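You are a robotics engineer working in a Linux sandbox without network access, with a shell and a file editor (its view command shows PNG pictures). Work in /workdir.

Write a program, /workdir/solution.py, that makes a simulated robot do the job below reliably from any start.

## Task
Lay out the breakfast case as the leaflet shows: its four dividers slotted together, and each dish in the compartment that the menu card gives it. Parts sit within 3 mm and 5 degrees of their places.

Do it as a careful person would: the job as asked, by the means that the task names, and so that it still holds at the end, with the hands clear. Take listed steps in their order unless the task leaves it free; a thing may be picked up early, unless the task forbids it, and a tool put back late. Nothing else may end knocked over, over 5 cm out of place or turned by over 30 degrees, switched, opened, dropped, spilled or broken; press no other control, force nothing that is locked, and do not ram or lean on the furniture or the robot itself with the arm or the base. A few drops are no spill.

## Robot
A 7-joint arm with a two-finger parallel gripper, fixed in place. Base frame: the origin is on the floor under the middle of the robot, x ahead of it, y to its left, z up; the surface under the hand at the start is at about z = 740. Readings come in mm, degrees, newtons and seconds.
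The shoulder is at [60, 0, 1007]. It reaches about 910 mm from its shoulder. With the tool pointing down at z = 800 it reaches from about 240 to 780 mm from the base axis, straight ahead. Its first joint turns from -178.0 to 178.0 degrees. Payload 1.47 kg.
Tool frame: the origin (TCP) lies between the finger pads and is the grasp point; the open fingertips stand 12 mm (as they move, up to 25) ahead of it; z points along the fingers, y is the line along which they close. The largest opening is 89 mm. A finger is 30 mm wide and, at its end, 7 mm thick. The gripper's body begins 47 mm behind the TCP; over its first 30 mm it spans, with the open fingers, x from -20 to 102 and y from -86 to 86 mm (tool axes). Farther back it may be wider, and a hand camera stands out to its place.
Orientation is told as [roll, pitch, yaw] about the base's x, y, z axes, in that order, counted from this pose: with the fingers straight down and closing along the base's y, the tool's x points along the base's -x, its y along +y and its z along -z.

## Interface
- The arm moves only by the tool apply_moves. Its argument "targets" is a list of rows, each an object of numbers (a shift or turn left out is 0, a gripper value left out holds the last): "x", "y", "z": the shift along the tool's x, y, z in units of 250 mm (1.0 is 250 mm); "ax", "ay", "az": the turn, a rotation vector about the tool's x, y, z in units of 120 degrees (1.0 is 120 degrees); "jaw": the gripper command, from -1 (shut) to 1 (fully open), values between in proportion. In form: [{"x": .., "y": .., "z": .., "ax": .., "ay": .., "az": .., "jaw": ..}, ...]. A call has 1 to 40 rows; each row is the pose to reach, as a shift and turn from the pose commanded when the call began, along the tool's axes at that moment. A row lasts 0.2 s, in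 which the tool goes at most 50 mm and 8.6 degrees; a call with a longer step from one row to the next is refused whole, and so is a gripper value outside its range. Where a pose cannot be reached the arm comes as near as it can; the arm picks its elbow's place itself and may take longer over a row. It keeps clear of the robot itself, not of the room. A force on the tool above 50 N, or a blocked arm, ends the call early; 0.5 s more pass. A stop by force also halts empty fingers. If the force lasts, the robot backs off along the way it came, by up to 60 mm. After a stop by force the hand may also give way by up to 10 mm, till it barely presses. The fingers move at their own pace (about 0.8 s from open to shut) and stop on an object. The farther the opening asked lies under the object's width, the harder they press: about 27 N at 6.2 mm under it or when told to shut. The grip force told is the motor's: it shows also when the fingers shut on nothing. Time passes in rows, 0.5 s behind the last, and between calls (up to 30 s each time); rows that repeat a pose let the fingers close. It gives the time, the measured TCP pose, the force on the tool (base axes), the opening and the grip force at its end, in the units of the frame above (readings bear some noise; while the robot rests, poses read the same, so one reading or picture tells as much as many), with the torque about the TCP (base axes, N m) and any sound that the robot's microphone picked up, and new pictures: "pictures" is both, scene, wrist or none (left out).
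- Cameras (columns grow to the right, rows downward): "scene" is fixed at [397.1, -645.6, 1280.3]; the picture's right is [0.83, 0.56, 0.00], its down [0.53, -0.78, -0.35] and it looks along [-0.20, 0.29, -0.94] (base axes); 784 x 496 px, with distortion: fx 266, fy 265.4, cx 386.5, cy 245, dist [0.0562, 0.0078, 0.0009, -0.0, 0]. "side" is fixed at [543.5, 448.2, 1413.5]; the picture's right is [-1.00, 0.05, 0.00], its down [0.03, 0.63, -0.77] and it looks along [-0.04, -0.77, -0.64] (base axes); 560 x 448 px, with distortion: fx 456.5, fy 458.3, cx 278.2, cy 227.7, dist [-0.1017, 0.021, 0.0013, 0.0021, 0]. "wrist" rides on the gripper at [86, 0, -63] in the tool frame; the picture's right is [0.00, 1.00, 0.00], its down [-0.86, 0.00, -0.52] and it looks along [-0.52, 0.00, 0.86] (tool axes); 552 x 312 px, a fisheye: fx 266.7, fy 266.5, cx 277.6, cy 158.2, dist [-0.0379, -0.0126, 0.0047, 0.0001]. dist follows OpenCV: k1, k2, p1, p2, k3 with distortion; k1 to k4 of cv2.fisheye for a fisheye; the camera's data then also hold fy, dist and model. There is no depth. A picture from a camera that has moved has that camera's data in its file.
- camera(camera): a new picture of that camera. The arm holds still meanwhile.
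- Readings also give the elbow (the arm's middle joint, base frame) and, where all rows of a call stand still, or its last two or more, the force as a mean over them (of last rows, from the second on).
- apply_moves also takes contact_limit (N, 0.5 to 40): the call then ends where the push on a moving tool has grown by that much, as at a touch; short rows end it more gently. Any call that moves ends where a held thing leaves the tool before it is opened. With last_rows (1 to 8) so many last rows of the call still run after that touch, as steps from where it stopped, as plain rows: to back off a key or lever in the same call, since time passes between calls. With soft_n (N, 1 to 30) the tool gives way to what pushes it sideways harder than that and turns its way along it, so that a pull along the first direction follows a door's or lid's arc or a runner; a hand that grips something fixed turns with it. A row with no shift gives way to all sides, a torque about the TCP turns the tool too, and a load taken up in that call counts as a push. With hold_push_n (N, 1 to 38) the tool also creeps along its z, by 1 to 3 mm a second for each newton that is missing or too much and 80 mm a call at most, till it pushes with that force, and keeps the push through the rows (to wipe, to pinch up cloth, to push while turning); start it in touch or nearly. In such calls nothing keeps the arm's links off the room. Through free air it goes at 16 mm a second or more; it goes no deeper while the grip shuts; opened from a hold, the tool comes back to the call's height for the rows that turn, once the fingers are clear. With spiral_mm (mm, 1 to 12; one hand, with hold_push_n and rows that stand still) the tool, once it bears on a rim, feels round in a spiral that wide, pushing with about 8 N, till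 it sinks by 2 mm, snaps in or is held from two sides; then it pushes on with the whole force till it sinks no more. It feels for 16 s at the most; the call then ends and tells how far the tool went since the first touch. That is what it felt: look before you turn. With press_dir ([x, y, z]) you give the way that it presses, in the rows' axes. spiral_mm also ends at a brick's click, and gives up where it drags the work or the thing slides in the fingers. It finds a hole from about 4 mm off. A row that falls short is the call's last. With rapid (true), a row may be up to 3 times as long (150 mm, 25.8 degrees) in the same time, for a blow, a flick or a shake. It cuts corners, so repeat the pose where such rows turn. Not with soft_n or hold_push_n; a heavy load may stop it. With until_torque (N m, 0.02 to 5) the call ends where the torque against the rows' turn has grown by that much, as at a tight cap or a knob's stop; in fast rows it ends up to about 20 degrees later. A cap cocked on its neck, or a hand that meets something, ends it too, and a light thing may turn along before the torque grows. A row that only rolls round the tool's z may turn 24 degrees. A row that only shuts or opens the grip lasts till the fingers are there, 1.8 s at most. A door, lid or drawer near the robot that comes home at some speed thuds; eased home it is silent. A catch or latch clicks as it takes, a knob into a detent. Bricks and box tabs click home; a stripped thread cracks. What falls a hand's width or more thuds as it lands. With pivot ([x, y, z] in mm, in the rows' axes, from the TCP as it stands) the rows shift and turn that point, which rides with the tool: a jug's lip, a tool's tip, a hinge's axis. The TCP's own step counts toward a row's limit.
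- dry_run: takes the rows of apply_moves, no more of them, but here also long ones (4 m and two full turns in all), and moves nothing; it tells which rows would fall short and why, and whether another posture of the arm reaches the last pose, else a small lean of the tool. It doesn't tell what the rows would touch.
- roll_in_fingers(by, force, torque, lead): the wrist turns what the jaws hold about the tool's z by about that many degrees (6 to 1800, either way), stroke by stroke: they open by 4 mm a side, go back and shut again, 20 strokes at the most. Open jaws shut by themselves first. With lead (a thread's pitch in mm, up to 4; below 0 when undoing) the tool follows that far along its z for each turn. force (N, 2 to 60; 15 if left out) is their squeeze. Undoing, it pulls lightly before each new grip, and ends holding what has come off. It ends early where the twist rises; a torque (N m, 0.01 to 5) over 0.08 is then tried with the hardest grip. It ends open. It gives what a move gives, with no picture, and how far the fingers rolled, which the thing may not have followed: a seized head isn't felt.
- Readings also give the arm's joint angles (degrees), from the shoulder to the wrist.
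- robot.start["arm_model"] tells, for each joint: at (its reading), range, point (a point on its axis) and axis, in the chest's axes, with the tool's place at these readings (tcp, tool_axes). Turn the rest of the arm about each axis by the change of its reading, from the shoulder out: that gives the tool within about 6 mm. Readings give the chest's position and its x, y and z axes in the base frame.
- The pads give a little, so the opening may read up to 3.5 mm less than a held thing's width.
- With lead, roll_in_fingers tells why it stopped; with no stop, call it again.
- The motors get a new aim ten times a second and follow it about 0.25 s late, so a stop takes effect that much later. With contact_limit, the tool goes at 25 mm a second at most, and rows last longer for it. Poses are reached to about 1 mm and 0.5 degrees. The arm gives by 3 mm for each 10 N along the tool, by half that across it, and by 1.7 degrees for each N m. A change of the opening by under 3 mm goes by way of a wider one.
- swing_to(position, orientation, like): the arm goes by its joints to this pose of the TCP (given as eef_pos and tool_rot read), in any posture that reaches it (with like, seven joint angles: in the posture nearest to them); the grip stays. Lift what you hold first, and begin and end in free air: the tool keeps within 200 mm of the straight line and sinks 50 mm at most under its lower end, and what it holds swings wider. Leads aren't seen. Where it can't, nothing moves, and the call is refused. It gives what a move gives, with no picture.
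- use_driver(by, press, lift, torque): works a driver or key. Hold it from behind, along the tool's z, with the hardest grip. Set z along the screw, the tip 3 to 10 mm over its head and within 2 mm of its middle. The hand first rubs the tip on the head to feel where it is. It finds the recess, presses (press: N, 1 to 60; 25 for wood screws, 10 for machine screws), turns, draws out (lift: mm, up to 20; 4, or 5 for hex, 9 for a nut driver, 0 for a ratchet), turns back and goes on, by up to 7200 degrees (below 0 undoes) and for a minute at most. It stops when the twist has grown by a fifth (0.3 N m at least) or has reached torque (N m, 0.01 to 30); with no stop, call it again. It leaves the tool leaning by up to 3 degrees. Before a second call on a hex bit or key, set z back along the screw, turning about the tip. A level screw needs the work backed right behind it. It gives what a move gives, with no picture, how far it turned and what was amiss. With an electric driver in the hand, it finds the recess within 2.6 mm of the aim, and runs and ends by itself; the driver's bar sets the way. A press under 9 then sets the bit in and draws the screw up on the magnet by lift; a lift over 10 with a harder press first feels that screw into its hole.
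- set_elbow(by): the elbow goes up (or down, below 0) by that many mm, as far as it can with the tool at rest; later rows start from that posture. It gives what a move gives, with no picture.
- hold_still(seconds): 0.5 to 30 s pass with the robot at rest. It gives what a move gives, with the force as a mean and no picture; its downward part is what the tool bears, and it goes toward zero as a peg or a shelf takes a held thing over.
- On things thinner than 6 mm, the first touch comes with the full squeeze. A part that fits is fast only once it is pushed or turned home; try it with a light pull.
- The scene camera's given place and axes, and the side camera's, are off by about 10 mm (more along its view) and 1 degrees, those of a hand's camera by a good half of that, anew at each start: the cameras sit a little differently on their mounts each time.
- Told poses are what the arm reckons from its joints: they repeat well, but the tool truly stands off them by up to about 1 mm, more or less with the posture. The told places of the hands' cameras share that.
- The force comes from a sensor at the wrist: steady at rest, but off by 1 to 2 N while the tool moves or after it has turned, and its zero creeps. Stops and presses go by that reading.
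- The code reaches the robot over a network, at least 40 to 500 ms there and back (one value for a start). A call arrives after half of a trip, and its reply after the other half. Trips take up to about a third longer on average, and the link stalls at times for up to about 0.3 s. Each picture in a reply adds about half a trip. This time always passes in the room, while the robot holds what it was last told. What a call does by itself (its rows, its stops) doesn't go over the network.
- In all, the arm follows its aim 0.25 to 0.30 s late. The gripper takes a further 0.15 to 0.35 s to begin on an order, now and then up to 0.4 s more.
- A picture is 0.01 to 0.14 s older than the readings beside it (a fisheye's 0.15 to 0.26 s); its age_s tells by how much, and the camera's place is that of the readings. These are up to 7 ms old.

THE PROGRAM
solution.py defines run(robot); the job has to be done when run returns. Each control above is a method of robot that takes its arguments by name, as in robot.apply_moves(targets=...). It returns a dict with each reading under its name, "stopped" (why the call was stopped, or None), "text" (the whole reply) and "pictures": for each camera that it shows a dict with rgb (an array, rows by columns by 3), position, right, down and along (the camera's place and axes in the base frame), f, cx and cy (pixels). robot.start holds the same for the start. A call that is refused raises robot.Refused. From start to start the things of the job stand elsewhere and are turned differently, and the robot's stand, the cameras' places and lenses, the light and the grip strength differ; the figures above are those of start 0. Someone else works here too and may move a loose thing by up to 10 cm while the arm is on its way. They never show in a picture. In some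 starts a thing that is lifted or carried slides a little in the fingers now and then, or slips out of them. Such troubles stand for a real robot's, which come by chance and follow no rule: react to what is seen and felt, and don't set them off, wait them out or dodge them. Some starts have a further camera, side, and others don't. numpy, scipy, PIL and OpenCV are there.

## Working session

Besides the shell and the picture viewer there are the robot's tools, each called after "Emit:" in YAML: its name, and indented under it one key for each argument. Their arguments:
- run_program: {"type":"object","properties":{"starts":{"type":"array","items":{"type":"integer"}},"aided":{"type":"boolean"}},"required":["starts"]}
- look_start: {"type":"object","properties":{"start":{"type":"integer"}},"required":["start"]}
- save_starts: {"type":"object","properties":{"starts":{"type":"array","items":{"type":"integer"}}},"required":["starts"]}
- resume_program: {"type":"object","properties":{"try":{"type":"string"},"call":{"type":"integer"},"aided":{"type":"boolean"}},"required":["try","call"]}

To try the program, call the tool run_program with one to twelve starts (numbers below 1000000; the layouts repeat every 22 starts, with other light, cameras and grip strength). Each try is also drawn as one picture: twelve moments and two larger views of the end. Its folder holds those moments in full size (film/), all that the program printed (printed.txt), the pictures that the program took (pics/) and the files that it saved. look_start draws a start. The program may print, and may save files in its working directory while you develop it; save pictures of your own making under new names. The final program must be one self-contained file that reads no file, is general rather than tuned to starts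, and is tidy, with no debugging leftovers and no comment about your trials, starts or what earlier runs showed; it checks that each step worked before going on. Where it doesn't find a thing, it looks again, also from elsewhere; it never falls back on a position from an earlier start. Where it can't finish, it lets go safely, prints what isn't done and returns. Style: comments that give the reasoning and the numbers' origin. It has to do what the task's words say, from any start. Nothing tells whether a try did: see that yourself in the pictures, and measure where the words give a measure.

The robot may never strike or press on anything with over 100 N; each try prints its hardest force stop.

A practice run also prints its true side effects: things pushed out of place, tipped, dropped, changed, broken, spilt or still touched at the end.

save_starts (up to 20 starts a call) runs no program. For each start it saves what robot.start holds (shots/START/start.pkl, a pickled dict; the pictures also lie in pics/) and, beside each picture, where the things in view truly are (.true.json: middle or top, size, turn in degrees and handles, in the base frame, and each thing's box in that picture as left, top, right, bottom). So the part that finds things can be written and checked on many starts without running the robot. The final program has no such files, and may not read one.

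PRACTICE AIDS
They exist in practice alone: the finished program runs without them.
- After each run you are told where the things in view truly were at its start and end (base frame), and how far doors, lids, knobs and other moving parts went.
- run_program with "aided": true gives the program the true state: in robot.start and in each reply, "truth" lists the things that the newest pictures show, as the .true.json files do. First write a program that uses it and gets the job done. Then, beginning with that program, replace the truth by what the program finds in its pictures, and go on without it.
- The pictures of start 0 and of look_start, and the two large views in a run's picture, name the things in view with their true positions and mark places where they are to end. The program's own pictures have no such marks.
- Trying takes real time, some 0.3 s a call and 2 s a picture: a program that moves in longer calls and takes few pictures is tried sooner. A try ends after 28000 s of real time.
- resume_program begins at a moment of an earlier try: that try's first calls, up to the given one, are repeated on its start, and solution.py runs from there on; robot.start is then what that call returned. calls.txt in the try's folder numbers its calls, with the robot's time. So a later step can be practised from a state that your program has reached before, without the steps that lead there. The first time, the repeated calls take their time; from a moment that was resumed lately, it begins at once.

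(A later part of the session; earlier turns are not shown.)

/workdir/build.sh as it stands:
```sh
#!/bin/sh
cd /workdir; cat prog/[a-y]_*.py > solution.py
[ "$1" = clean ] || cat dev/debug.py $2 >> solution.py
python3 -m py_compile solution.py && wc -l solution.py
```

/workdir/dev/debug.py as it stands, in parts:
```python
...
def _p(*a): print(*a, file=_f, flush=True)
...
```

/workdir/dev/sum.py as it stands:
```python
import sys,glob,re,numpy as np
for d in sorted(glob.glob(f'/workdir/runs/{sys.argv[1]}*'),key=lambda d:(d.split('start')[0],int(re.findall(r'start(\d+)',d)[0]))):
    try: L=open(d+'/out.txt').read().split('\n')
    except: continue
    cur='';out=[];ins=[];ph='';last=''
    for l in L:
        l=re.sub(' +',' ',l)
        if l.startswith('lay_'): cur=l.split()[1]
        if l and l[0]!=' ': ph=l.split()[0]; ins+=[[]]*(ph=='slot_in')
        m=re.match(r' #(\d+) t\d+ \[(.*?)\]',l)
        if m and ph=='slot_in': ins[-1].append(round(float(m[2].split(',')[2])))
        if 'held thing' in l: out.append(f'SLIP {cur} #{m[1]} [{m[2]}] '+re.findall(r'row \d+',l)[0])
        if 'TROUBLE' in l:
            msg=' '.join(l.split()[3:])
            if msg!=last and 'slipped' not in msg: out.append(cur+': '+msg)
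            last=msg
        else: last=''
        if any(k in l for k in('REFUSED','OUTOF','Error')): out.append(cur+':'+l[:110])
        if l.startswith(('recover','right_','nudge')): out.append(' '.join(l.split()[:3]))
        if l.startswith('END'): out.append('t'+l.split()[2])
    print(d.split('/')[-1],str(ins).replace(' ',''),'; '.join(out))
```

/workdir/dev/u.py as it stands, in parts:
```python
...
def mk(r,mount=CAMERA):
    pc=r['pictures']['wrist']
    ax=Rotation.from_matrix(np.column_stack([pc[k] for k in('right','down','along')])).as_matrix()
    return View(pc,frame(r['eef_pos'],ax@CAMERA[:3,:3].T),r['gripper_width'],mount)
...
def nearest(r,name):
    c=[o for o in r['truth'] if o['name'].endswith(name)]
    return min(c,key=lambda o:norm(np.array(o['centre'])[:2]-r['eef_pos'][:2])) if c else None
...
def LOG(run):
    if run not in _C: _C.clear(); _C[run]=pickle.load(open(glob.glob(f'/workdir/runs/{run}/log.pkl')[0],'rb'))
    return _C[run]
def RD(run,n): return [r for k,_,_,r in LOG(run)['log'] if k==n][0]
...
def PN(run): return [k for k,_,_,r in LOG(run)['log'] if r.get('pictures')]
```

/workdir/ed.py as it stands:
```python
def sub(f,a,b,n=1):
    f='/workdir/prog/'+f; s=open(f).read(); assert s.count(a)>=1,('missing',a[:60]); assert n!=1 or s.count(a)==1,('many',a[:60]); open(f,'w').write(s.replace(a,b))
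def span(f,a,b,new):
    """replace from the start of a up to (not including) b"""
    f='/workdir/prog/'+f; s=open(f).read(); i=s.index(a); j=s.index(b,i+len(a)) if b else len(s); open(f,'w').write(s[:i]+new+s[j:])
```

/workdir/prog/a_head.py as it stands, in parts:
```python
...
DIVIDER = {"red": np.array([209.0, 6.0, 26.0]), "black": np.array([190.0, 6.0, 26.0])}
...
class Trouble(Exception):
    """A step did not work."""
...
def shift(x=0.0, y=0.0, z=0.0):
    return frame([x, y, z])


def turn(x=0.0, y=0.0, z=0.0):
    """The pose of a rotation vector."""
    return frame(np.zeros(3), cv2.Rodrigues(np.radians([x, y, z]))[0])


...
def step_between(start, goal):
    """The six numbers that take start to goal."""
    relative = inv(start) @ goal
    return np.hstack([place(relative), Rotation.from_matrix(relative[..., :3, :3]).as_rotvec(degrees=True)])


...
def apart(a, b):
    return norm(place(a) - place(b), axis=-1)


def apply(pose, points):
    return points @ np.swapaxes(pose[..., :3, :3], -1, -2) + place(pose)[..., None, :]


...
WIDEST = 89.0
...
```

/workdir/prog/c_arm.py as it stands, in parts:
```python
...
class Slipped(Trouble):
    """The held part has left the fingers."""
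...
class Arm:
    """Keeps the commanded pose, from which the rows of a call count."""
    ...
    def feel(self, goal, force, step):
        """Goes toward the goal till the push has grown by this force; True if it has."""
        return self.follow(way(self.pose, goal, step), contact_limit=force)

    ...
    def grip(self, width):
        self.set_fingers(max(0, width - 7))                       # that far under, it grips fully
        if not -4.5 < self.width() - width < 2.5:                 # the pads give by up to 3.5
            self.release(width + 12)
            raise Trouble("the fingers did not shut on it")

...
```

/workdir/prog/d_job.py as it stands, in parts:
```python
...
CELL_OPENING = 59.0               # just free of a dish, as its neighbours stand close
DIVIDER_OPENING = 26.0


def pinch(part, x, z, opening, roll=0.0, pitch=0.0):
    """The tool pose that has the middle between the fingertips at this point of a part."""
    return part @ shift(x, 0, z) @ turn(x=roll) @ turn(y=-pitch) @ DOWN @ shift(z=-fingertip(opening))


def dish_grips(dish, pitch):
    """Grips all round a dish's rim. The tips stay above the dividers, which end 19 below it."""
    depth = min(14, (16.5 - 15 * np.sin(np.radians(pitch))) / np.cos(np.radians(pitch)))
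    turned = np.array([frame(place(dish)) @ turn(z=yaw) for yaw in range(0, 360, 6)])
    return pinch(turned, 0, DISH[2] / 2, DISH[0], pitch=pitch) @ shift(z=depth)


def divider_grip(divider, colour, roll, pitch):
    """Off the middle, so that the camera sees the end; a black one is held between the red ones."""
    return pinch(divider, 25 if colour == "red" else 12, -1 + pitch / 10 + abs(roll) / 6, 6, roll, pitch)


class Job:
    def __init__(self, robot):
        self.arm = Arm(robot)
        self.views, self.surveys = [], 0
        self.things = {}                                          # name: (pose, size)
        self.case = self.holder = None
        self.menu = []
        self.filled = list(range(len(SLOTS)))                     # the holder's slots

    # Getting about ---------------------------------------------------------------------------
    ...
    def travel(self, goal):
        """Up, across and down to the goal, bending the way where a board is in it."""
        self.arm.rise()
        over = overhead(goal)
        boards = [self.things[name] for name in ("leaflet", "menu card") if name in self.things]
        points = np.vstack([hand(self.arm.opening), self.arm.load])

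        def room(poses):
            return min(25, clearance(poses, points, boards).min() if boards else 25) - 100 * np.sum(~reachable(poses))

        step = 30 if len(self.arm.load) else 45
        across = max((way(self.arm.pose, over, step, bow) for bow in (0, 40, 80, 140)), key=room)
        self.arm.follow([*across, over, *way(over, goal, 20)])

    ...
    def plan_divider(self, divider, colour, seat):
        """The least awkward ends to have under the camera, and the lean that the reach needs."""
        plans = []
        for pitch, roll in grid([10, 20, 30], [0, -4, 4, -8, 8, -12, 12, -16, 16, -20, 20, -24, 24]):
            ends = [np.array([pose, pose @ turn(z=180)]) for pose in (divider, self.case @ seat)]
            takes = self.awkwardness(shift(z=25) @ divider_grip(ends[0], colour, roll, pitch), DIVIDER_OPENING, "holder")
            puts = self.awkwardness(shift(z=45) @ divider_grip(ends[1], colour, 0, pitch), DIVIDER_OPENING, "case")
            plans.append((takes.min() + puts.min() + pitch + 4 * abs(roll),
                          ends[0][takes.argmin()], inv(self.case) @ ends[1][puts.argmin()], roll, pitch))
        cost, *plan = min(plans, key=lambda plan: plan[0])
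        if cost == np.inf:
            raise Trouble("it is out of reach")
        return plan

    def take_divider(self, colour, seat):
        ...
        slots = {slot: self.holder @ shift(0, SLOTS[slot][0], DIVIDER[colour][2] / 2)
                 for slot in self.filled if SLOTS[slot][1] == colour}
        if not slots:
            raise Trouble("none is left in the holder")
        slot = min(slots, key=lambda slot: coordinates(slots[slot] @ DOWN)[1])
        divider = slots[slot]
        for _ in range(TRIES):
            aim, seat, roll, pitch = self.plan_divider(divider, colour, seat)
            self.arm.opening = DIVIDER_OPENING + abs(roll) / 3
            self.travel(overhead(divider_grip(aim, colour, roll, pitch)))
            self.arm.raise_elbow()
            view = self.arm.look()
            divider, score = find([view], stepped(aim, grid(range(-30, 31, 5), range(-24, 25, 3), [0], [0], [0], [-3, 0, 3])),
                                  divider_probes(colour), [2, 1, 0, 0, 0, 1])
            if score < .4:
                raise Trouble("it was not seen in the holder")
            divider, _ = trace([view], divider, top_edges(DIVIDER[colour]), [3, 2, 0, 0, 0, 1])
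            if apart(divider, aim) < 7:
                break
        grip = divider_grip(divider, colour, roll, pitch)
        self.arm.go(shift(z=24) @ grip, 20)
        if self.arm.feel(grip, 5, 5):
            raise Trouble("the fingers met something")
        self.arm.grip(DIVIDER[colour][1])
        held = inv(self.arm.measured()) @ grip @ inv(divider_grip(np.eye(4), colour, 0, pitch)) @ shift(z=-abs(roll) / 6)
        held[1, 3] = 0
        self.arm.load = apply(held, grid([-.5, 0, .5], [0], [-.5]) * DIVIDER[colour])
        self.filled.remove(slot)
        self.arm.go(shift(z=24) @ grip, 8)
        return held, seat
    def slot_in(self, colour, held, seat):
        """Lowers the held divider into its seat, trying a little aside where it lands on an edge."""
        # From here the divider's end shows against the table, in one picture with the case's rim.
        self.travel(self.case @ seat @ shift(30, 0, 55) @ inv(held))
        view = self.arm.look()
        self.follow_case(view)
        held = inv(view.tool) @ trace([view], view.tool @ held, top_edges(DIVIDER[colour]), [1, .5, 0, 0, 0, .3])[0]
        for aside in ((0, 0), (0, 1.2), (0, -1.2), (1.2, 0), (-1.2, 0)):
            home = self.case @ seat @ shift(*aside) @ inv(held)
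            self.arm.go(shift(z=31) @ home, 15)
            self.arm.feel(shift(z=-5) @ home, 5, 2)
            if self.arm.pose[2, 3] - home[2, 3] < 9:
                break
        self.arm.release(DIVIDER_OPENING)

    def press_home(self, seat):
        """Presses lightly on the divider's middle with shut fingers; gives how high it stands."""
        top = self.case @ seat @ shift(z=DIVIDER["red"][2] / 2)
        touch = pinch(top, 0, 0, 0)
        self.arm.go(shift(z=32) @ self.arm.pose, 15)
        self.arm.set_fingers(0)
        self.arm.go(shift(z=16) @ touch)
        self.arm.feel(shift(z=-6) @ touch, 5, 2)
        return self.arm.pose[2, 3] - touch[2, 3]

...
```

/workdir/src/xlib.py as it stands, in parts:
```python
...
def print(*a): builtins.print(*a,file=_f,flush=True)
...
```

```bash
cd /workdir && f(){ sed 's/  */ /g; s/stopped in row.*//' | cut -c1-130; }; for s in 17 70; do grep -B2 'TROUBLE in take_div' runs/011_start$s/out.txt | f; done; for s in 52 73; do echo $s; grep mount runs/011_start$s/out.txt; awk '/^lay_divider/{n++} n==3' runs/011_start$s/out.txt | grep -v find | f; done; echo; awk '/^lay_divider/{n++} n==2' runs/011_start18/out.txt | grep -v find | f
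cat > dev/s11.py <<'E'
from u import *
for d in sorted(glob.glob(f'/workdir/runs/{sys.argv[1]}*')):
    R=d.split('/')[-1]; out=[]; W=[]
    for n,name,kw,r in LOG(R)['log']:
        if r['finger_force']>3 and r['gripper_width']>30: W.append([r['gripper_width'],r['finger_force']])
        if r.get('pictures') and r['finger_force']>3:
            o=nearest(r,'dish' if r['gripper_width']>30 else 'divider'); v=mk(r); p=apply(inv(v.tool),np.array([o['centre']]))[0]
            out.append('%d%s'%(round(p[2]),'/%d'%o['tilt'] if o['tilt'] else ''))
    print(R[4:],*out,np.min(W,0),np.max(W,0))
E
python3 dev/s11.py 011;python3 dev/s11.py 010
```

```text
 trace #87 [611. 579. 761.] [-0.6 1.1 0. 0. 0. 0.2] q0.80 short bla err [-0.3 -0. 0. ] -0.5 tilt 0
 #89 t182 [604.1, 579.1, 789.6] F [0.2, 0.1, 0.8] M [0.02, -0.01, -0.01] w 30.8 
 TROUBLE in take_divider the fingers met something
 trace #85 [730. 440. 761.] [-1.8 0.6 0. 0. 0. 0.2] q0.80 short bla err [-0.5 0.5 0. ] -0.0 tilt 0
 #87 t179 [719.4, 445.7, 788.6] F [-0.2, -0.2, 0.6] M [0.0, 0.01, 0.01] w 32.8 
 TROUBLE in take_divider the fingers met something
52
  mount [-4.51  3.25  5.51 -0.32 -0.53 -0.08] black lac err [ 0.6 -1.4  0. ] 0.2 tilt 0
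lay_divider black #64 cpu13 [ 9. 416. 797. -84. -0. -0.]
take_divider black #64 cpu13 [ 9. 416. 797. -84. -0. -0.]
 trace #67 [674. 332. 761.] [1.1 1.1 0. 0. 0. 0.6] q0.75 short bla err [-0.1 -0.3 0. ] -0.3 tilt 0
 #69 t154 [673.3, 339.8, 785.2] F [0.1, 0.2, -0.1] M [-0.03, 0.02, 0.01] w 26.0 
slot_in black #71 cpu14 [ 29. 701. 809. -66. -0. 10.]
 fit #74 [503. 65. 755.] [-0.2 -0.5 0. 0. 0. 0. ] q0.56 black lac err [ 0.7 -1.8 0. ] 0.2 tilt 0
 trace #74 [536. 30. 816.] [-0.2 -0.5 0. 0. -0. 0.2] q0.81 short bla err [-0.4 -0.7 0.1] 0.6 tilt 1
 #76 t170 [514.2, 29.9, 797.1] F [-0.3, 0.2, -0.5] M [-0.02, -0.03, -0.01] w 5.9 
 #78 t174 [513.4, 30.8, 797.1] F [0.1, -1.9, -0.4] M [-0.02, -0.02, 0.08] w 5.9 
 #80 t179 [514.2, 29.8, 797.3] F [-0.3, 0.1, 0.2] M [0.02, -0.04, 0.01] w 5.9 
 #82 t184 [514.8, 30.4, 797.3] F [-0.1, -0.2, 0.6] M [0.01, 0.03, 0.02] w 5.9 
 #84 t189 [512.8, 30.1, 797.2] F [-0.1, -0.4, -0.5] M [0.05, -0.02, 0.01] w 5.9 
press_home #85 cpu14 [ 4. 453. 797. 1. -0. 10.]
 #89 t198 [505.0, 29.5, 797.4] F [0.0, 0.0, 1.0] M [-0.01, 0.05, 0.0] w 0.0 
 -> -1.1
73
  mount [ 0.79 -5.6   1.53  0.03 -0.06 -0.55] black lac err [ 0.1 -0.   0. ] -0.2 tilt 0
lay_divider black #65 cpu14 [ 25. 571. 798. -69. -0. 0.]
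take_divider black #65 cpu14 [ 25. 571. 798. -69. -0. 0.]
 trace #68 [603. 503. 761.] [ 0.4 -1.4 0. 0. 0. -0.9] q0.74 short bla err [-0.6 0.4 0. ] -0.2 tilt 0
 #70 t136 [606.5, 509.8, 785.1] F [0.0, -0.2, 0.0] M [0.02, 0.0, 0.01] w 25.9 
slot_in black #72 cpu14 [ 43. 747. 809. -22. -0. 10.]
 fit #75 [612. 241. 755.] [-0.3 -0.3 0. 0. 0. -0.1] q0.47 black lac err [ 0.2 -0.1 0. ] -0.2 tilt 0
 trace #75 [645. 208. 816.] [-0.1 0.6 0. 0. -0. 0.1] q0.79 short bla err [-0.3 0.8 3.9] 0.2 tilt 1
 #77 t148 [622.2, 205.6, 805.8] F [-0.4, -0.2, -0.1] M [0.0, 0.05, -0.01] w 6.1 
 #79 t152 [622.3, 206.1, 801.4] F [-0.1, -0.2, 0.2] M [-0.03, -0.01, -0.01] w 6.1 
 #81 t154 [622.4, 204.3, 813.6] F [-0.3, -0.1, 0.3] M [0.07, 0.03, -0.01] w 6.1 
 #83 t157 [623.5, 205.5, 807.0] F [-0.2, 0.1, 0.4] M [-0.03, 0.03, -0.01] w 6.1 
 #85 t162 [622.0, 205.7, 790.7] F [0.1, 0.1, 1.0] M [-0.05, 0.13, 0.0] w 6.1 
press_home #86 cpu14 [ 20. 597. 791. 16. 0. 10.]
 #90 t171 [614.9, 205.6, 798.0] F [0.0, -0.1, 0.9] M [0.0, 0.04, 0.0] w 0.0 
 -> -0.5

lay_divider red #44 cpu13 [-36. 693. 798. -81. -0. 0.]
take_divider red #44 cpu13 [-36. 693. 798. -81. -0. 0.]
 trace #48 [ 681. -104. 761.] [-0.2 -1.1 0. 0. 0. -0.6] q0.73 long red err [-0.1 -0.4 0. ] -0.2 tilt 0
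 #50 t111 [699.4, -94.3, 785.1] F [-0.1, 0.1, 0.0] M [0.0, -0.01, 0.0] w 26.0 
slot_in red #52 cpu14 [ -8. 646. 809. -37. -0. 10.]
 fit #55 [ 596. -386. 755.] [-0.2 0.2 0. 0. 0. 0.1] q0.68 black lac err [0.6 0.6 0. ] 0.2 tilt 0
 trace #55 [ 593. -341. 816.] [ 0. 0.2 0. -0. 0. 0. ] q0.65 long red err [ 0.5 -0.1 0.1] -0.1 tilt 1
 #57 t125 [587.3, -347.9, 793.0] F [-0.7, -0.2, -0.5] M [-0.01, 0.0, -0.02] w 6.0 
press_home #58 cpu14 [-33. 632. 793. -79. 0. 10.]
 #62 t134 [573.1, -363.1, 797.8] F [-0.1, -0.1, 0.8] M [0.01, -0.01, 0.0] w 0.0 
 -> -0.7
start17 21 23/2 22/1 24 32 31 31/1 31 31 31 31 31 [50.7 20.5] [51.5 25. ]
start18 21 20/1 22 22/1 31 33 30 31 31 31 31 31 26 [50.7 21.2] [51.5 27.9]
start52 21 24/2 23/1 24 31 32/1 31 31 31 31 31 32 31 [51.3 11.6] [51.7 13.1]
start54 26/4 20 27/1 23 31 30 31 31 31 31 31 31 25 [50.8 21.1] [51.4 25.2]
start58 20/1 20/1 23 22 31 31 32 31 27 31 31 32 31 [51.2 13.9] [51.5 19.3]
start63 21/1 20 22 22 32 32 32 31 32 31 31 30 31 [50.9 15.3] [51.6 17.2]
start70 21/1 20/1 22 31 31 31 31 31/1 31 31 31 31 [51.2 13.3] [51.5 17.1]
start71 21 20 21 22 30 31 31 31/1 31 31 31 31 32 [50.8 16. ] [51.7 19.6]
start72 21 21 23 22 31 31 31 31 31/1 31 31 31 31 [51.2 13.5] [51.5 15.2]
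start73 21 20/1 26/1 20/1 31 31 27 31 30 31 31 32 31 [50.8 15.3] [51.5 17.2]
start74 20 20/1 22/1 22 31 31 31 31 31 31 31 31 31 [51.1 13.4] [51.6 15. ]
start75 20 20/1 22 22/1 32 31/1 31 31 31/1 31 31 32 31 [50.8 15.1] [51.6 17.5]
start18 29 29 27 27 32 31 31 32 31/1 31 31 [51.2 27.1] [51.5 28.2]
start4 29/1 28 34/4 31/1 29 30 31/1 31 31 31 31 31 31 [50.8 26.6] [51.7 28.4]
```

```bash
cd /workdir && python3 - <<'E'
from ed import *
span('d_job.py','def divider_grip(','class Job','''def divider_grip(divider, colour, roll, pitch):
    """A grip on a divider, and the divider's pose in that grip.

    It lies off the middle, so that the camera sees the end; a black one is held where the fingers
    fit between the red ones. A rolled hand tilts the divider in its wide slot, about a line 9 mm
    under its middle. The lowest corner of the open fingers stays 1.5 mm above the holder.
    """
    tilted = divider @ shift(z=-9) @ turn(x=roll) @ shift(z=9)
    height = -3.5 + np.sin(np.radians([pitch, abs(roll)])) @ [15, DIVIDER_OPENING / 2 + 7]
    hold = pinch(25 if colour == "red" else 12, height, DIVIDER[colour][1], pitch=pitch)
    return tilted @ hold, inv(hold)


''')
sub('d_job.py','def pinch(part, x, z,','def pinch(x, z,')
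sub('d_job.py','return part @ shift(x, 0, z)','return shift(x, 0, z)')
sub('d_job.py','pinch(turned, 0,','turned @ pinch(0,')
sub('d_job.py','pinch(top, 0, 0, 0)','top @ pinch(0, 0, 0)')
sub('d_job.py','DIVIDER_OPENING = 26.0','DIVIDER_OPENING = 20.0')
sub('d_job.py','colour, roll, pitch), DIV','colour, roll, pitch)[0], DIV')
sub('d_job.py','colour, 0, pitch), DIV','colour, 0, pitch)[0], DIV')
sub('d_job.py',' + abs(roll) / 3','')
sub('d_job.py','divider_grip(aim, colour, roll, pitch))','divider_grip(aim, colour, roll, pitch)[0])')
sub('d_job.py','grip = divider_grip(divider,','grip, held = divider_grip(divider,')
span('d_job.py','        if self.arm.feel(grip, 5, 5):','        self.arm.load','''        if self.arm.feel(grip, 5, 5) and apart(self.arm.pose, grip) > 2.5:
            raise Trouble("the fingers met something")
        self.arm.grip(DIVIDER[colour][1])
''')
sub('d_job.py','home[2, 3] < 9','home[2, 3] < 15')
E
cat > dev/drop1.py <<'E'


# data collection: drop things on the way
_rng = np.random.default_rng()
_follow = Arm.follow; _grip = Arm.grip; _D = {'k': 0, 'when': None, 'which': (int(_rng.integers(2)), 2 + int(_rng.integers(2)))}
def _grip2(self, width):
    _grip(self, width)
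    _D['when'] = int(_rng.choice([0, 1, 1] if width > 30 else [1, 1, 2, 2])) if width > 30 or _D['k'] in _D['which'] else None
    _D['k'] += 1
def _follow2(self, poses, **o):
    if len(self.load) and _D['when'] is not None:
        _D['when'] -= 1
        if _D['when'] < 0:
            _D['when'] = None
            n = len(poses); j = int(_rng.integers(max(1, min(2, n - 1)), n + 1)); poses = np.array(poses)[:j + 3]
            kick = _rng.choice([-1, 1]) * _rng.uniform(0, 30) * (self.opening > 30)
            poses = np.array([*poses, *[poses[-1]] * (j + 3 - len(poses))])
            if n < 6: poses = np.array([p @ shift(y=kick * max(0, i - j + 1)) for i, p in enumerate(poses)])
            rows = [dict(zip(("x", "y", "z", "ax", "ay", "az"), row), jaw=2 * (self.opening + 9 * (i >= j)) / WIDEST - 1) for i, row in enumerate((step_between(self.pose, poses) / np.repeat([250, 120], 3)).tolist())]
            self.reading = self.robot.apply_moves(targets=rows[:40]); self.pose = poses[:40][-1]; self.opening += 9
            _p('  #%d t0 [0,0,0] held thing row %d' % (_S['n'], j))
            raise Slipped("it slipped out")
    return _follow(self, poses, **o)
Arm.follow = _follow2; Arm.grip = _grip2
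E
./build.sh dbg dev/drop1.py
```

```text
1114 solution.py
```

Emit:
run_program:
  starts: [17,70,76,77,78,84]
  aided: true

```text
start 17: the program ran to its end; ended at 622 s after 307 calls; force stops 0; side effects: none; picture: runs/012_start17/film.png
truly, at the start (base frame, mm): black lacquer breakfast case middle [590.0, 270.0, 755.0], turned -90.0 degrees; long red divider middle [473.0, 506.0, 761.0], turned -62.0 degrees; short black divider middle [565.0, 555.0, 761.0], turned -62.0 degrees; long red divider middle [519.0, 530.0, 761.0], turned -62.0 degrees; short black divider middle [611.0, 579.0, 761.0], turned -62.0 degrees; brown dish middle [398.0, -133.0, 762.0], turned -60.0 degrees; white dish middle [712.0, 5.0, 762.0], turned -72.0 degrees; teal dish middle [521.0, 27.0, 762.0], turned -137.0 degrees; yellow dish middle [672.0, -151.0, 762.0], turned 75.0 degrees; blue dish middle [636.0, 86.0, 762.0], turned -163.0 degrees; pink dish middle [495.0, -96.0, 762.0], turned -77.0 degrees; purple dish middle [368.0, 76.0, 762.0], turned -15.0 degrees; orange dish middle [430.0, 294.0, 762.0], turned -126.0 degrees; green dish middle [590.0, -72.0, 762.0], turned 92.0 degrees; divider holder middle [542.0, 542.0, 748.0], turned -62.0 degrees
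truly, at the end (base frame, mm): black lacquer breakfast case middle [590.0, 270.0, 755.0], turned -90.0 degrees; long red divider middle [473.0, 507.0, 761.0], turned -63.0 degrees; short black divider middle [562.0, 554.0, 761.0], turned -62.0 degrees; long red divider middle [557.0, 270.0, 761.0], turned -90.0 degrees; short black divider middle [590.0, 306.0, 761.0], turned 180.0 degrees; brown dish middle [530.0, 336.0, 770.0], turned 3.0 degrees; white dish middle [714.0, -143.0, 765.0], turned -10.0 degrees; teal dish middle [493.0, 25.0, 765.0], turned -144.0 degrees; yellow dish middle [655.0, -18.0, 765.0], turned 52.0 degrees; blue dish middle [617.0, 194.0, 770.0], turned -155.0 degrees; pink dish middle [462.0, -217.0, 765.0], turned -25.0 degrees; purple dish middle [444.0, 122.0, 762.0], turned -11.0 degrees; orange dish middle [523.0, 249.0, 773.0], turned 173.0 degrees; green dish middle [660.0, 223.0, 770.0], turned 117.0 degrees; leaflet middle [839.0, 306.0, 873.0], turned -98.0 degrees; divider holder middle [542.0, 543.0, 748.0], turned -62.0 degrees
Not done: red it slipped out
Not done: black it slipped out
Not done: green it slipped out
Not done: orange it slipped out
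Not done: purple it slipped out
Not done: pink it slipped out
Not done: blue it slipped out
Not done: yellow it slipped out
Not done: teal it slipped out
Not done: white it slipped out
Not done: brown it slipped out

start 70: the program ran to its end; ended at 605 s after 310 calls; force stops 0; side effects: none; picture: runs/012_start70/film.png
truly, at the start (base frame, mm): black lacquer breakfast case middle [634.0, 109.0, 755.0], turned -88.0 degrees; long red divider middle [579.0, 398.0, 761.0], turned -74.0 degrees; short black divider middle [679.0, 427.0, 761.0], turned -74.0 degrees; long red divider middle [629.0, 412.0, 761.0], turned -74.0 degrees; short black divider middle [729.0, 441.0, 761.0], turned -74.0 degrees; brown dish middle [616.0, -233.0, 762.0], turned 140.0 degrees; white dish middle [527.0, -117.0, 762.0], turned -71.0 degrees; teal dish middle [392.0, 14.0, 762.0], turned 166.0 degrees; yellow dish middle [628.0, -143.0, 762.0], turned -55.0 degrees; blue dish middle [382.0, 174.0, 762.0], turned 16.0 degrees; pink dish middle [434.0, -129.0, 762.0], turned -103.0 degrees; purple dish middle [421.0, -216.0, 762.0], turned 169.0 degrees; orange dish middle [468.0, -28.0, 762.0], turned -86.0 degrees; green dish middle [569.0, -326.0, 762.0], turned 57.0 degrees; divider holder middle [654.0, 419.0, 748.0], turned -74.0 degrees
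truly, at the end (base frame, mm): black lacquer breakfast case middle [634.0, 109.0, 755.0], turned -88.0 degrees; long red divider middle [578.0, 399.0, 761.0], turned -74.0 degrees; short black divider middle [690.0, 428.0, 759.0], turned -74.0 degrees; long red divider middle [601.0, 108.0, 761.0], turned -88.0 degrees; short black divider middle [633.0, 144.0, 761.0], turned 180.0 degrees; brown dish middle [487.0, -83.0, 763.0], turned 28.0 degrees; white dish middle [567.0, 108.0, 770.0], turned -50.0 degrees; teal dish middle [387.0, 10.0, 762.0], turned 168.0 degrees; yellow dish middle [754.0, -120.0, 765.0], turned 158.0 degrees; blue dish middle [423.0, 46.0, 764.0], turned 38.0 degrees; pink dish middle [428.0, -117.0, 762.0], turned -99.0 degrees; purple dish middle [368.0, -251.0, 765.0], turned 155.0 degrees; orange dish middle [685.0, 80.0, 772.0], turned -76.0 degrees; green dish middle [628.0, 101.0, 772.0], turned -1.0 degrees; leaflet middle [893.0, 124.0, 873.0], turned -94.0 degrees; divider holder middle [654.0, 419.0, 748.0], turned -74.0 degrees
Not done: red it slipped out
Not done: black it slipped out
Not done: green it slipped out
Not done: orange it slipped out
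Not done: purple it slipped out
Not done: pink it slipped out
Not done: blue it slipped out
Not done: yellow it slipped out
Not done: teal it did not come between the fingers
Not done: white it slipped out
Not done: brown it slipped out

start 76: the program ran to its end; ended at 651 s after 311 calls; force stops 0; side effects: none; picture: runs/012_start76/film.png
truly, at the start (base frame, mm): black lacquer breakfast case middle [626.0, 84.0, 755.0], turned -82.0 degrees; long red divider middle [447.0, 367.0, 761.0], turned -91.0 degrees; short black divider middle [551.0, 366.0, 761.0], turned -91.0 degrees; long red divider middle [499.0, 367.0, 761.0], turned -91.0 degrees; short black divider middle [603.0, 366.0, 761.0], turned -91.0 degrees; brown dish middle [608.0, -270.0, 762.0], turned -92.0 degrees; white dish middle [688.0, -396.0, 762.0], turned 3.0 degrees; teal dish middle [388.0, -40.0, 762.0], turned 28.0 degrees; yellow dish middle [594.0, -405.0, 762.0], turned -175.0 degrees; blue dish middle [448.0, -138.0, 762.0], turned -152.0 degrees; pink dish middle [533.0, -215.0, 762.0], turned -161.0 degrees; purple dish middle [509.0, -297.0, 762.0], turned -164.0 degrees; orange dish middle [607.0, -119.0, 762.0], turned 29.0 degrees; green dish middle [722.0, -130.0, 762.0], turned 47.0 degrees
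truly, at the end (base frame, mm): black lacquer breakfast case middle [626.0, 83.0, 755.0], turned -82.0 degrees; long red divider middle [580.0, 276.0, 767.0], turned -92.0 degrees; short black divider middle [629.0, 60.0, 770.0], turned -158.0 degrees; long red divider middle [579.0, 78.0, 761.0], turned -74.0 degrees; short black divider middle [605.0, 366.0, 761.0], turned -91.0 degrees; brown dish middle [642.0, 25.0, 773.0], turned -34.0 degrees; white dish middle [588.0, -102.0, 762.0], turned 134.0 degrees; teal dish middle [567.0, 4.0, 770.0], turned 34.0 degrees; yellow dish middle [632.0, 145.0, 773.0], turned -169.0 degrees; blue dish middle [416.0, -197.0, 765.0], turned 157.0 degrees; pink dish middle [752.0, -108.0, 764.0], turned -30.0 degrees; purple dish middle [482.0, -320.0, 765.0], turned 139.0 degrees; orange dish middle [701.0, 34.0, 772.0], turned -4.0 degrees; green dish middle [789.0, -151.0, 764.0], turned 60.0 degrees; leaflet middle [866.0, 162.0, 873.0], turned -87.0 degrees; divider holder middle [525.0, 367.0, 748.0], turned -91.0 degrees
Not done: red it slipped out
Not done: red it does not sit on the case's floor
Not done: black it does not sit on the case's floor
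Not done: black the fingers met something
Not done: green it slipped out
Not done: orange it slipped out
Not done: purple it slipped out
Not done: pink it slipped out
Not done: blue it slipped out
Not done: yellow it slipped out
Not done: teal it slipped out
Not done: white it slipped out
Not done: brown it slipped out

start 77: the program ran to its end; ended at 635 s after 312 calls; force stops 0; side effects: none; picture: runs/012_start77/film.png
truly, at the start (base frame, mm): black lacquer breakfast case middle [570.0, 56.0, 755.0], turned 179.0 degrees; long red divider middle [595.0, 325.0, 761.0], turned -113.0 degrees; short black divider middle [691.0, 285.0, 761.0], turned -113.0 degrees; long red divider middle [643.0, 305.0, 761.0], turned -113.0 degrees; short black divider middle [739.0, 265.0, 761.0], turned -113.0 degrees; brown dish middle [408.0, -246.0, 762.0], turned 106.0 degrees; white dish middle [709.0, -171.0, 762.0], turned -114.0 degrees; teal dish middle [502.0, -159.0, 762.0], turned -17.0 degrees; yellow dish middle [698.0, -415.0, 762.0], turned -58.0 degrees; blue dish middle [607.0, -279.0, 762.0], turned 72.0 degrees; pink dish middle [686.0, -329.0, 762.0], turned 174.0 degrees; purple dish middle [454.0, -329.0, 762.0], turned -19.0 degrees; orange dish middle [586.0, -105.0, 762.0], turned 9.0 degrees; green dish middle [625.0, -192.0, 762.0], turned -110.0 degrees
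truly, at the end (base frame, mm): black lacquer breakfast case middle [570.0, 56.0, 755.0], turned 179.0 degrees; long red divider middle [603.0, 67.0, 764.0], turned -178.0 degrees; short black divider middle [604.0, 54.0, 780.0], turned -90.0 degrees; long red divider middle [569.0, 24.0, 761.0], turned 179.0 degrees; short black divider middle [737.0, 267.0, 761.0], turned -113.0 degrees; brown dish middle [496.0, -7.0, 779.0], turned 150.0 degrees; white dish middle [571.0, -5.0, 770.0], turned -98.0 degrees; teal dish middle [641.0, -12.0, 770.0], turned 2.0 degrees; yellow dish middle [681.0, -246.0, 762.0], turned -47.0 degrees; blue dish middle [550.0, -304.0, 765.0], turned 116.0 degrees; pink dish middle [747.0, -220.0, 764.0], turned -174.0 degrees; purple dish middle [506.0, 114.0, 770.0], turned 40.0 degrees; orange dish middle [490.0, 56.0, 776.0], turned -170.0 degrees; green dish middle [634.0, 121.0, 770.0], turned -70.0 degrees; divider holder middle [667.0, 295.0, 748.0], turned -113.0 degrees; leaflet middle [914.0, 127.0, 873.0], turned -90.0 degrees
Not done: red it slipped out
Not done: black it does not sit on the case's floor
Not done: black it slipped out
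Not done: green it slipped out
Not done: orange it slipped out
Not done: purple it slipped out
Not done: pink it slipped out
Not done: blue it slipped out
Not done: yellow it slipped out
Not done: teal it slipped out
Not done: white it slipped out
Not done: brown it slipped out

start 78: the program ran to its end; ended at 543 s after 307 calls; force stops 0; side effects: none; picture: runs/012_start78/film.png
truly, at the start (base frame, mm): black lacquer breakfast case middle [617.0, 139.0, 755.0], turned 11.0 degrees; long red divider middle [499.0, 399.0, 761.0], turned -92.0 degrees; short black divider middle [603.0, 396.0, 761.0], turned -92.0 degrees; long red divider middle [551.0, 397.0, 761.0], turned -92.0 degrees; short black divider middle [655.0, 394.0, 761.0], turned -92.0 degrees; brown dish middle [581.0, -186.0, 762.0], turned -34.0 degrees; white dish middle [696.0, -72.0, 762.0], turned 95.0 degrees; teal dish middle [406.0, 189.0, 762.0], turned 25.0 degrees; yellow dish middle [711.0, -201.0, 762.0], turned -98.0 degrees; blue dish middle [662.0, -311.0, 762.0], turned 69.0 degrees; pink dish middle [612.0, -81.0, 762.0], turned -132.0 degrees; purple dish middle [383.0, -156.0, 762.0], turned -63.0 degrees; orange dish middle [489.0, -48.0, 762.0], turned -176.0 degrees; green dish middle [368.0, 12.0, 762.0], turned 155.0 degrees
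truly, at the end (base frame, mm): black lacquer breakfast case middle [617.0, 140.0, 755.0], turned 11.0 degrees; long red divider middle [612.0, 172.0, 761.0], turned -169.0 degrees; short black divider middle [653.0, 146.0, 761.0], turned -79.0 degrees; long red divider middle [552.0, 400.0, 761.0], turned -92.0 degrees; short black divider middle [607.0, 262.0, 771.0], turned -86.0 degrees; brown dish middle [581.0, -186.0, 762.0], turned -34.0 degrees; white dish middle [687.0, -105.0, 765.0], turned 147.0 degrees; teal dish middle [406.0, 165.0, 762.0], turned 19.0 degrees; yellow dish middle [800.0, -106.0, 764.0], turned -8.0 degrees; blue dish middle [731.0, 27.0, 765.0], turned -174.0 degrees; pink dish middle [599.0, -129.0, 764.0], turned 177.0 degrees; purple dish middle [381.0, -160.0, 762.0], turned -67.0 degrees; orange dish middle [570.0, 91.0, 770.0], turned -159.0 degrees; green dish middle [398.0, -21.0, 765.0], turned 174.0 degrees; leaflet middle [883.0, 179.0, 873.0], turned -92.0 degrees; divider holder middle [577.0, 396.0, 748.0], turned -92.0 degrees
Not done: red it slipped out
Not done: black it slipped out
Not done: green it slipped out
Not done: orange it slipped out
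Not done: purple it slipped out
Not done: pink it slipped out
Not done: blue it slipped out
Not done: yellow it slipped out
Not done: teal it slipped out
Not done: white it slipped out
Not done: brown it did not come between the fingers

start 84: the program ran to its end; ended at 605 s after 308 calls; force stops 0; side effects: none; picture: runs/012_start84/film.png
truly, at the start (base frame, mm): black lacquer breakfast case middle [596.0, -385.0, 755.0], turned -135.0 degrees; long red divider middle [656.0, -58.0, 761.0], turned -151.0 degrees; short black divider middle [706.0, -150.0, 761.0], turned -151.0 degrees; long red divider middle [681.0, -104.0, 761.0], turned -151.0 degrees; short black divider middle [731.0, -195.0, 761.0], turned -151.0 degrees; brown dish middle [309.0, -279.0, 762.0], turned 156.0 degrees; white dish middle [405.0, -578.0, 762.0], turned 60.0 degrees; teal dish middle [404.0, -332.0, 762.0], turned -91.0 degrees; yellow dish middle [387.0, -709.0, 762.0], turned -136.0 degrees; blue dish middle [490.0, -242.0, 762.0], turned 4.0 degrees; pink dish middle [435.0, -495.0, 762.0], turned 146.0 degrees; purple dish middle [240.0, -543.0, 762.0], turned 166.0 degrees; orange dish middle [581.0, -635.0, 762.0], turned -24.0 degrees; green dish middle [296.0, -653.0, 762.0], turned -120.0 degrees; divider holder middle [694.0, -127.0, 748.0], turned -151.0 degrees
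truly, at the end (base frame, mm): black lacquer breakfast case middle [596.0, -385.0, 755.0], turned -135.0 degrees; long red divider middle [620.0, -408.0, 761.0], turned -135.0 degrees; short black divider middle [706.0, -150.0, 761.0], turned -151.0 degrees; long red divider middle [681.0, -103.0, 761.0], turned -151.0 degrees; short black divider middle [623.0, -359.0, 761.0], turned 133.0 degrees; brown dish middle [530.0, -259.0, 765.0], turned -127.0 degrees; white dish middle [550.0, -344.0, 770.0], turned 65.0 degrees; teal dish middle [493.0, -395.0, 770.0], turned -91.0 degrees; yellow dish middle [271.0, -764.0, 765.0], turned -71.0 degrees; blue dish middle [501.0, -211.0, 762.0], turned -6.0 degrees; pink dish middle [376.0, -522.0, 765.0], turned 119.0 degrees; purple dish middle [327.0, -542.0, 762.0], turned 178.0 degrees; orange dish middle [644.0, -431.0, 770.0], turned -9.0 degrees; green dish middle [581.0, -580.0, 764.0], turned -119.0 degrees; divider holder middle [694.0, -127.0, 748.0], turned -151.0 degrees; leaflet middle [861.0, -527.0, 873.0], turned -126.0 degrees
Not done: red it slipped out
Not done: black it slipped out
Not done: green it slipped out
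Not done: orange it slipped out
Not done: purple it slipped out
Not done: pink it slipped out
Not done: blue it slipped out
Not done: yellow it slipped out
Not done: teal it slipped out
Not done: white it slipped out
Not done: brown it slipped out
```

```bash
cd /workdir; cat > dev/s12.py <<'E'
from u import *
import re
def drops(pat):
    for d in sorted(glob.glob(f'/workdir/runs/{pat}*')):
        R=d.split('/')[-1]; cur=None
        for l in open(d+'/out.txt'):
            if l.startswith('lay_'): cur=l.split()[1]
            if l.startswith('look_round'):
                n=int(re.findall(r'#(\d+)',l)[0]); ns=[k for k in PN(R) if k>n][:4]; ns=[k for k in ns if RD(R,k)['gripper_width']>85]
                at=np.array(RD(R,n)['eef_pos'])
                c=[o for k in ns[::-1] for o in RD(R,k)['truth'] if cur+' di' in o['name'] and not('divider' in o['name'] and o['tilt']<3 and o['centre'][2]==761)]
                yield R,cur,ns,at,(c[0] if c else None)
if __name__=='__main__':
    for R,cur,ns,at,o in drops(sys.argv[1]):
        if not o or o['tilt']>5 or o['centre'][2]!=762: print(R[9:],cur,ns,o and ((o['centre']-at)[:2].round(),o['foot_top_z'],o['yaw'],o['tilt'],o['size']))
E
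python3 dev/s12.py 012; python3 dev/sum.py 012 | sed 's/SLIP [a-z]* #[0-9]* \[0,0,0\] row [0-9]*; //g'
```

```text
17 red [46, 48, 51, 54] None
17 black [83, 85, 88, 91] (array([ 0., -3.]), [748.0, 774.0], -62.0, 19, [190.0, 6.0, 26.0])
17 green [124, 127, 130, 133] (array([ 3., 23.]), [748.0, 793.0], 118.0, 0, [52.0, 52.0, 45.0])
17 orange [147, 149, 152, 155] (array([-31., -44.]), [735.0, 810.0], 173.0, 87, [52.0, 52.0, 45.0])
17 pink [189, 191, 194, 196] (array([-18., -49.]), [728.0, 801.0], -25.0, 87, [52.0, 52.0, 45.0])
17 blue [211, 213, 216, 219] (array([ 17., -51.]), [748.0, 793.0], -155.0, 0, [52.0, 52.0, 45.0])
17 yellow [232, 234, 237, 240] (array([  13., -116.]), [736.0, 793.0], 52.0, 87, [52.0, 52.0, 45.0])
17 teal [253, 255, 258, 261] (array([-37.,  74.]), [737.0, 792.0], -144.0, 87, [52.0, 52.0, 45.0])
17 white [275, 277, 280, 283] (array([  2., -66.]), [730.0, 799.0], -10.0, 87, [52.0, 52.0, 45.0])
17 brown [296, 299, 302, 305] (array([ 7., -6.]), [748.0, 793.0], 3.0, 0, [52.0, 52.0, 45.0])
70 red [43, 45, 48, 51] None
70 black [80, 82, 85, 88] (array([17.,  2.]), [756.0, 762.0], -74.0, 90, [190.0, 6.0, 26.0])
70 green [121, 123, 126, 129] (array([-71.,  59.]), [741.0, 803.0], 3.0, 87, [52.0, 52.0, 45.0])
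70 orange [143, 145, 148, 151] (array([  6., -12.]), [737.0, 808.0], -74.0, 87, [52.0, 52.0, 45.0])
70 purple [163, 165, 167, 169] (array([-60., -45.]), [730.0, 800.0], 155.0, 87, [52.0, 52.0, 45.0])
70 blue [205, 207, 210, 213] (array([-212.,  -63.]), [729.0, 801.0], 37.0, 87, [52.0, 52.0, 45.0])
70 yellow [226, 228, 231, 234] (array([ 25., 128.]), [727.0, 803.0], -15.0, 87, [52.0, 52.0, 45.0])
70 white [279, 281, 284, 286] (array([-1.,  2.]), [748.0, 793.0], -50.0, 0, [52.0, 52.0, 45.0])
70 brown [300, 302, 305, 308] (array([-144.,  -52.]), [740.0, 785.0], 28.0, 180, [52.0, 52.0, 45.0])
76 red [46, 48, 51, 54] (array([-20.,  30.]), [756.0, 778.0], -89.0, 90, [209.0, 6.0, 26.0])
76 green [128, 130, 133, 136] (array([ 60., -51.]), [733.0, 797.0], 61.0, 87, [52.0, 52.0, 45.0])
76 orange [151, 153, 156, 159] (array([  0., -65.]), [735.0, 811.0], 17.0, 87, [52.0, 52.0, 45.0])
76 purple [173, 175, 178, 180] (array([-64., -74.]), [728.0, 802.0], 139.0, 87, [52.0, 52.0, 45.0])
76 pink [194, 196, 199, 202] (array([  57., -110.]), [729.0, 800.0], -9.0, 87, [52.0, 52.0, 45.0])
76 blue [214, 216, 219, 221] (array([-31., -58.]), [727.0, 802.0], 157.0, 87, [52.0, 52.0, 45.0])
76 yellow [235, 237, 240, 243] (array([-3., 38.]), [743.0, 803.0], -169.0, 87, [52.0, 52.0, 45.0])
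76 teal [257, 259, 261, 264] (array([-1.,  0.]), [748.0, 793.0], 34.0, 0, [52.0, 52.0, 45.0])
76 white [279, 281, 284, 287] (array([-56., -43.]), [740.0, 785.0], 134.0, 180, [52.0, 52.0, 45.0])
76 brown [302, 304, 307, 309] (array([40., -6.]), [735.0, 810.0], -34.0, 87, [52.0, 52.0, 45.0])
77 red [45, 47, 50, 53] (array([-17.,  -1.]), [748.0, 800.0], 179.0, 7, [209.0, 6.0, 26.0])
77 black [108, 110, 113, 116] (array([-140., -217.]), [754.0, 801.0], -87.0, 20, [190.0, 6.0, 26.0])
77 green [130, 132, 135, 138] (array([-9.,  1.]), [748.0, 793.0], -70.0, 0, [52.0, 52.0, 45.0])
77 orange [151, 154, 157, 160] (array([-80., -65.]), [738.0, 814.0], -170.0, 84, [52.0, 52.0, 45.0])
77 purple [174, 176, 178, 180] (array([ 7., -9.]), [748.0, 793.0], 40.0, 0, [52.0, 52.0, 45.0])
77 pink [193, 195, 198, 201] (array([16., 44.]), [727.0, 802.0], 166.0, 87, [52.0, 52.0, 45.0])
77 blue [215, 217, 220, 223] (array([-72., -55.]), [727.0, 802.0], 116.0, 87, [52.0, 52.0, 45.0])
77 teal [261, 263, 266, 269] (array([2., 1.]), [748.0, 793.0], 2.0, 0, [52.0, 52.0, 45.0])
77 white [283, 285, 287, 289] (array([3., 6.]), [748.0, 793.0], -98.0, 0, [52.0, 52.0, 45.0])
77 brown [303, 305, 308, 310] (array([0., 2.]), [739.0, 818.0], 150.0, 40, [52.0, 52.0, 45.0])
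78 red [60, 62, 65, 68] None
78 black [99, 101, 104, 107] (array([ 7., 47.]), [756.0, 785.0], -86.0, 91, [190.0, 6.0, 26.0])
78 green [121, 124, 126, 128] (array([ 31., -53.]), [733.0, 796.0], 174.0, 87, [52.0, 52.0, 45.0])
78 orange [142, 144, 147, 150] (array([-24., -58.]), [748.0, 793.0], -159.0, 0, [52.0, 52.0, 45.0])
78 pink [181, 183, 186, 189] (array([-14., -85.]), [728.0, 802.0], 176.0, 87, [52.0, 52.0, 45.0])
78 blue [204, 206, 209, 212] (array([ 74., -18.]), [727.0, 802.0], -174.0, 87, [52.0, 52.0, 45.0])
78 yellow [226, 228, 231, 234] (array([72., 45.]), [728.0, 801.0], -8.0, 87, [52.0, 52.0, 45.0])
78 white [265, 267, 270, 273] (array([ -17., -116.]), [733.0, 796.0], 147.0, 87, [52.0, 52.0, 45.0])
84 red [58, 60, 63, 66] None
84 black [79, 81, 84, 87] None
84 green [120, 122, 125, 128] (array([ 15., -77.]), [730.0, 799.0], -118.0, 87, [52.0, 52.0, 45.0])
84 orange [143, 145, 148, 151] (array([ 7., -3.]), [748.0, 793.0], -9.0, 0, [52.0, 52.0, 45.0])
84 pink [188, 190, 193, 196] (array([-100.,  -59.]), [728.0, 801.0], 119.0, 87, [52.0, 52.0, 45.0])
84 yellow [229, 232, 235, 238] (array([-42., -26.]), [730.0, 800.0], -71.0, 87, [52.0, 52.0, 45.0])
84 teal [253, 255, 258, 261] (array([0., 0.]), [748.0, 793.0], -87.0, 0, [52.0, 52.0, 45.0])
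84 white [276, 278, 281, 284] (array([ 2., -5.]), [748.0, 793.0], 65.0, 0, [52.0, 52.0, 45.0])
84 brown [298, 300, 303, 306] (array([-41.,  35.]), [727.0, 803.0], -127.0, 87, [52.0, 52.0, 45.0])
012_start17 [[0],[786],[0],[790]] t621.7
012_start70 [[0],[785],[0],[791]] teal: it did not come between the fingers; t604.5
012_start76 [[0],[808,808,800,800,800],[809,808,807,809,793]] red: it does not sit on the case's floor; black: it does not sit on the case's floor; black: the fingers met something; t650.5
012_start77 [[0],[785],[804,804,804,804,804],[0]] black: it does not sit on the case's floor; t634.9
012_start78 [[784],[0],[795],[0]] brown: it did not come between the fingers; t543.4
012_start84 [[785],[0],[0],[784]] t605.2
```

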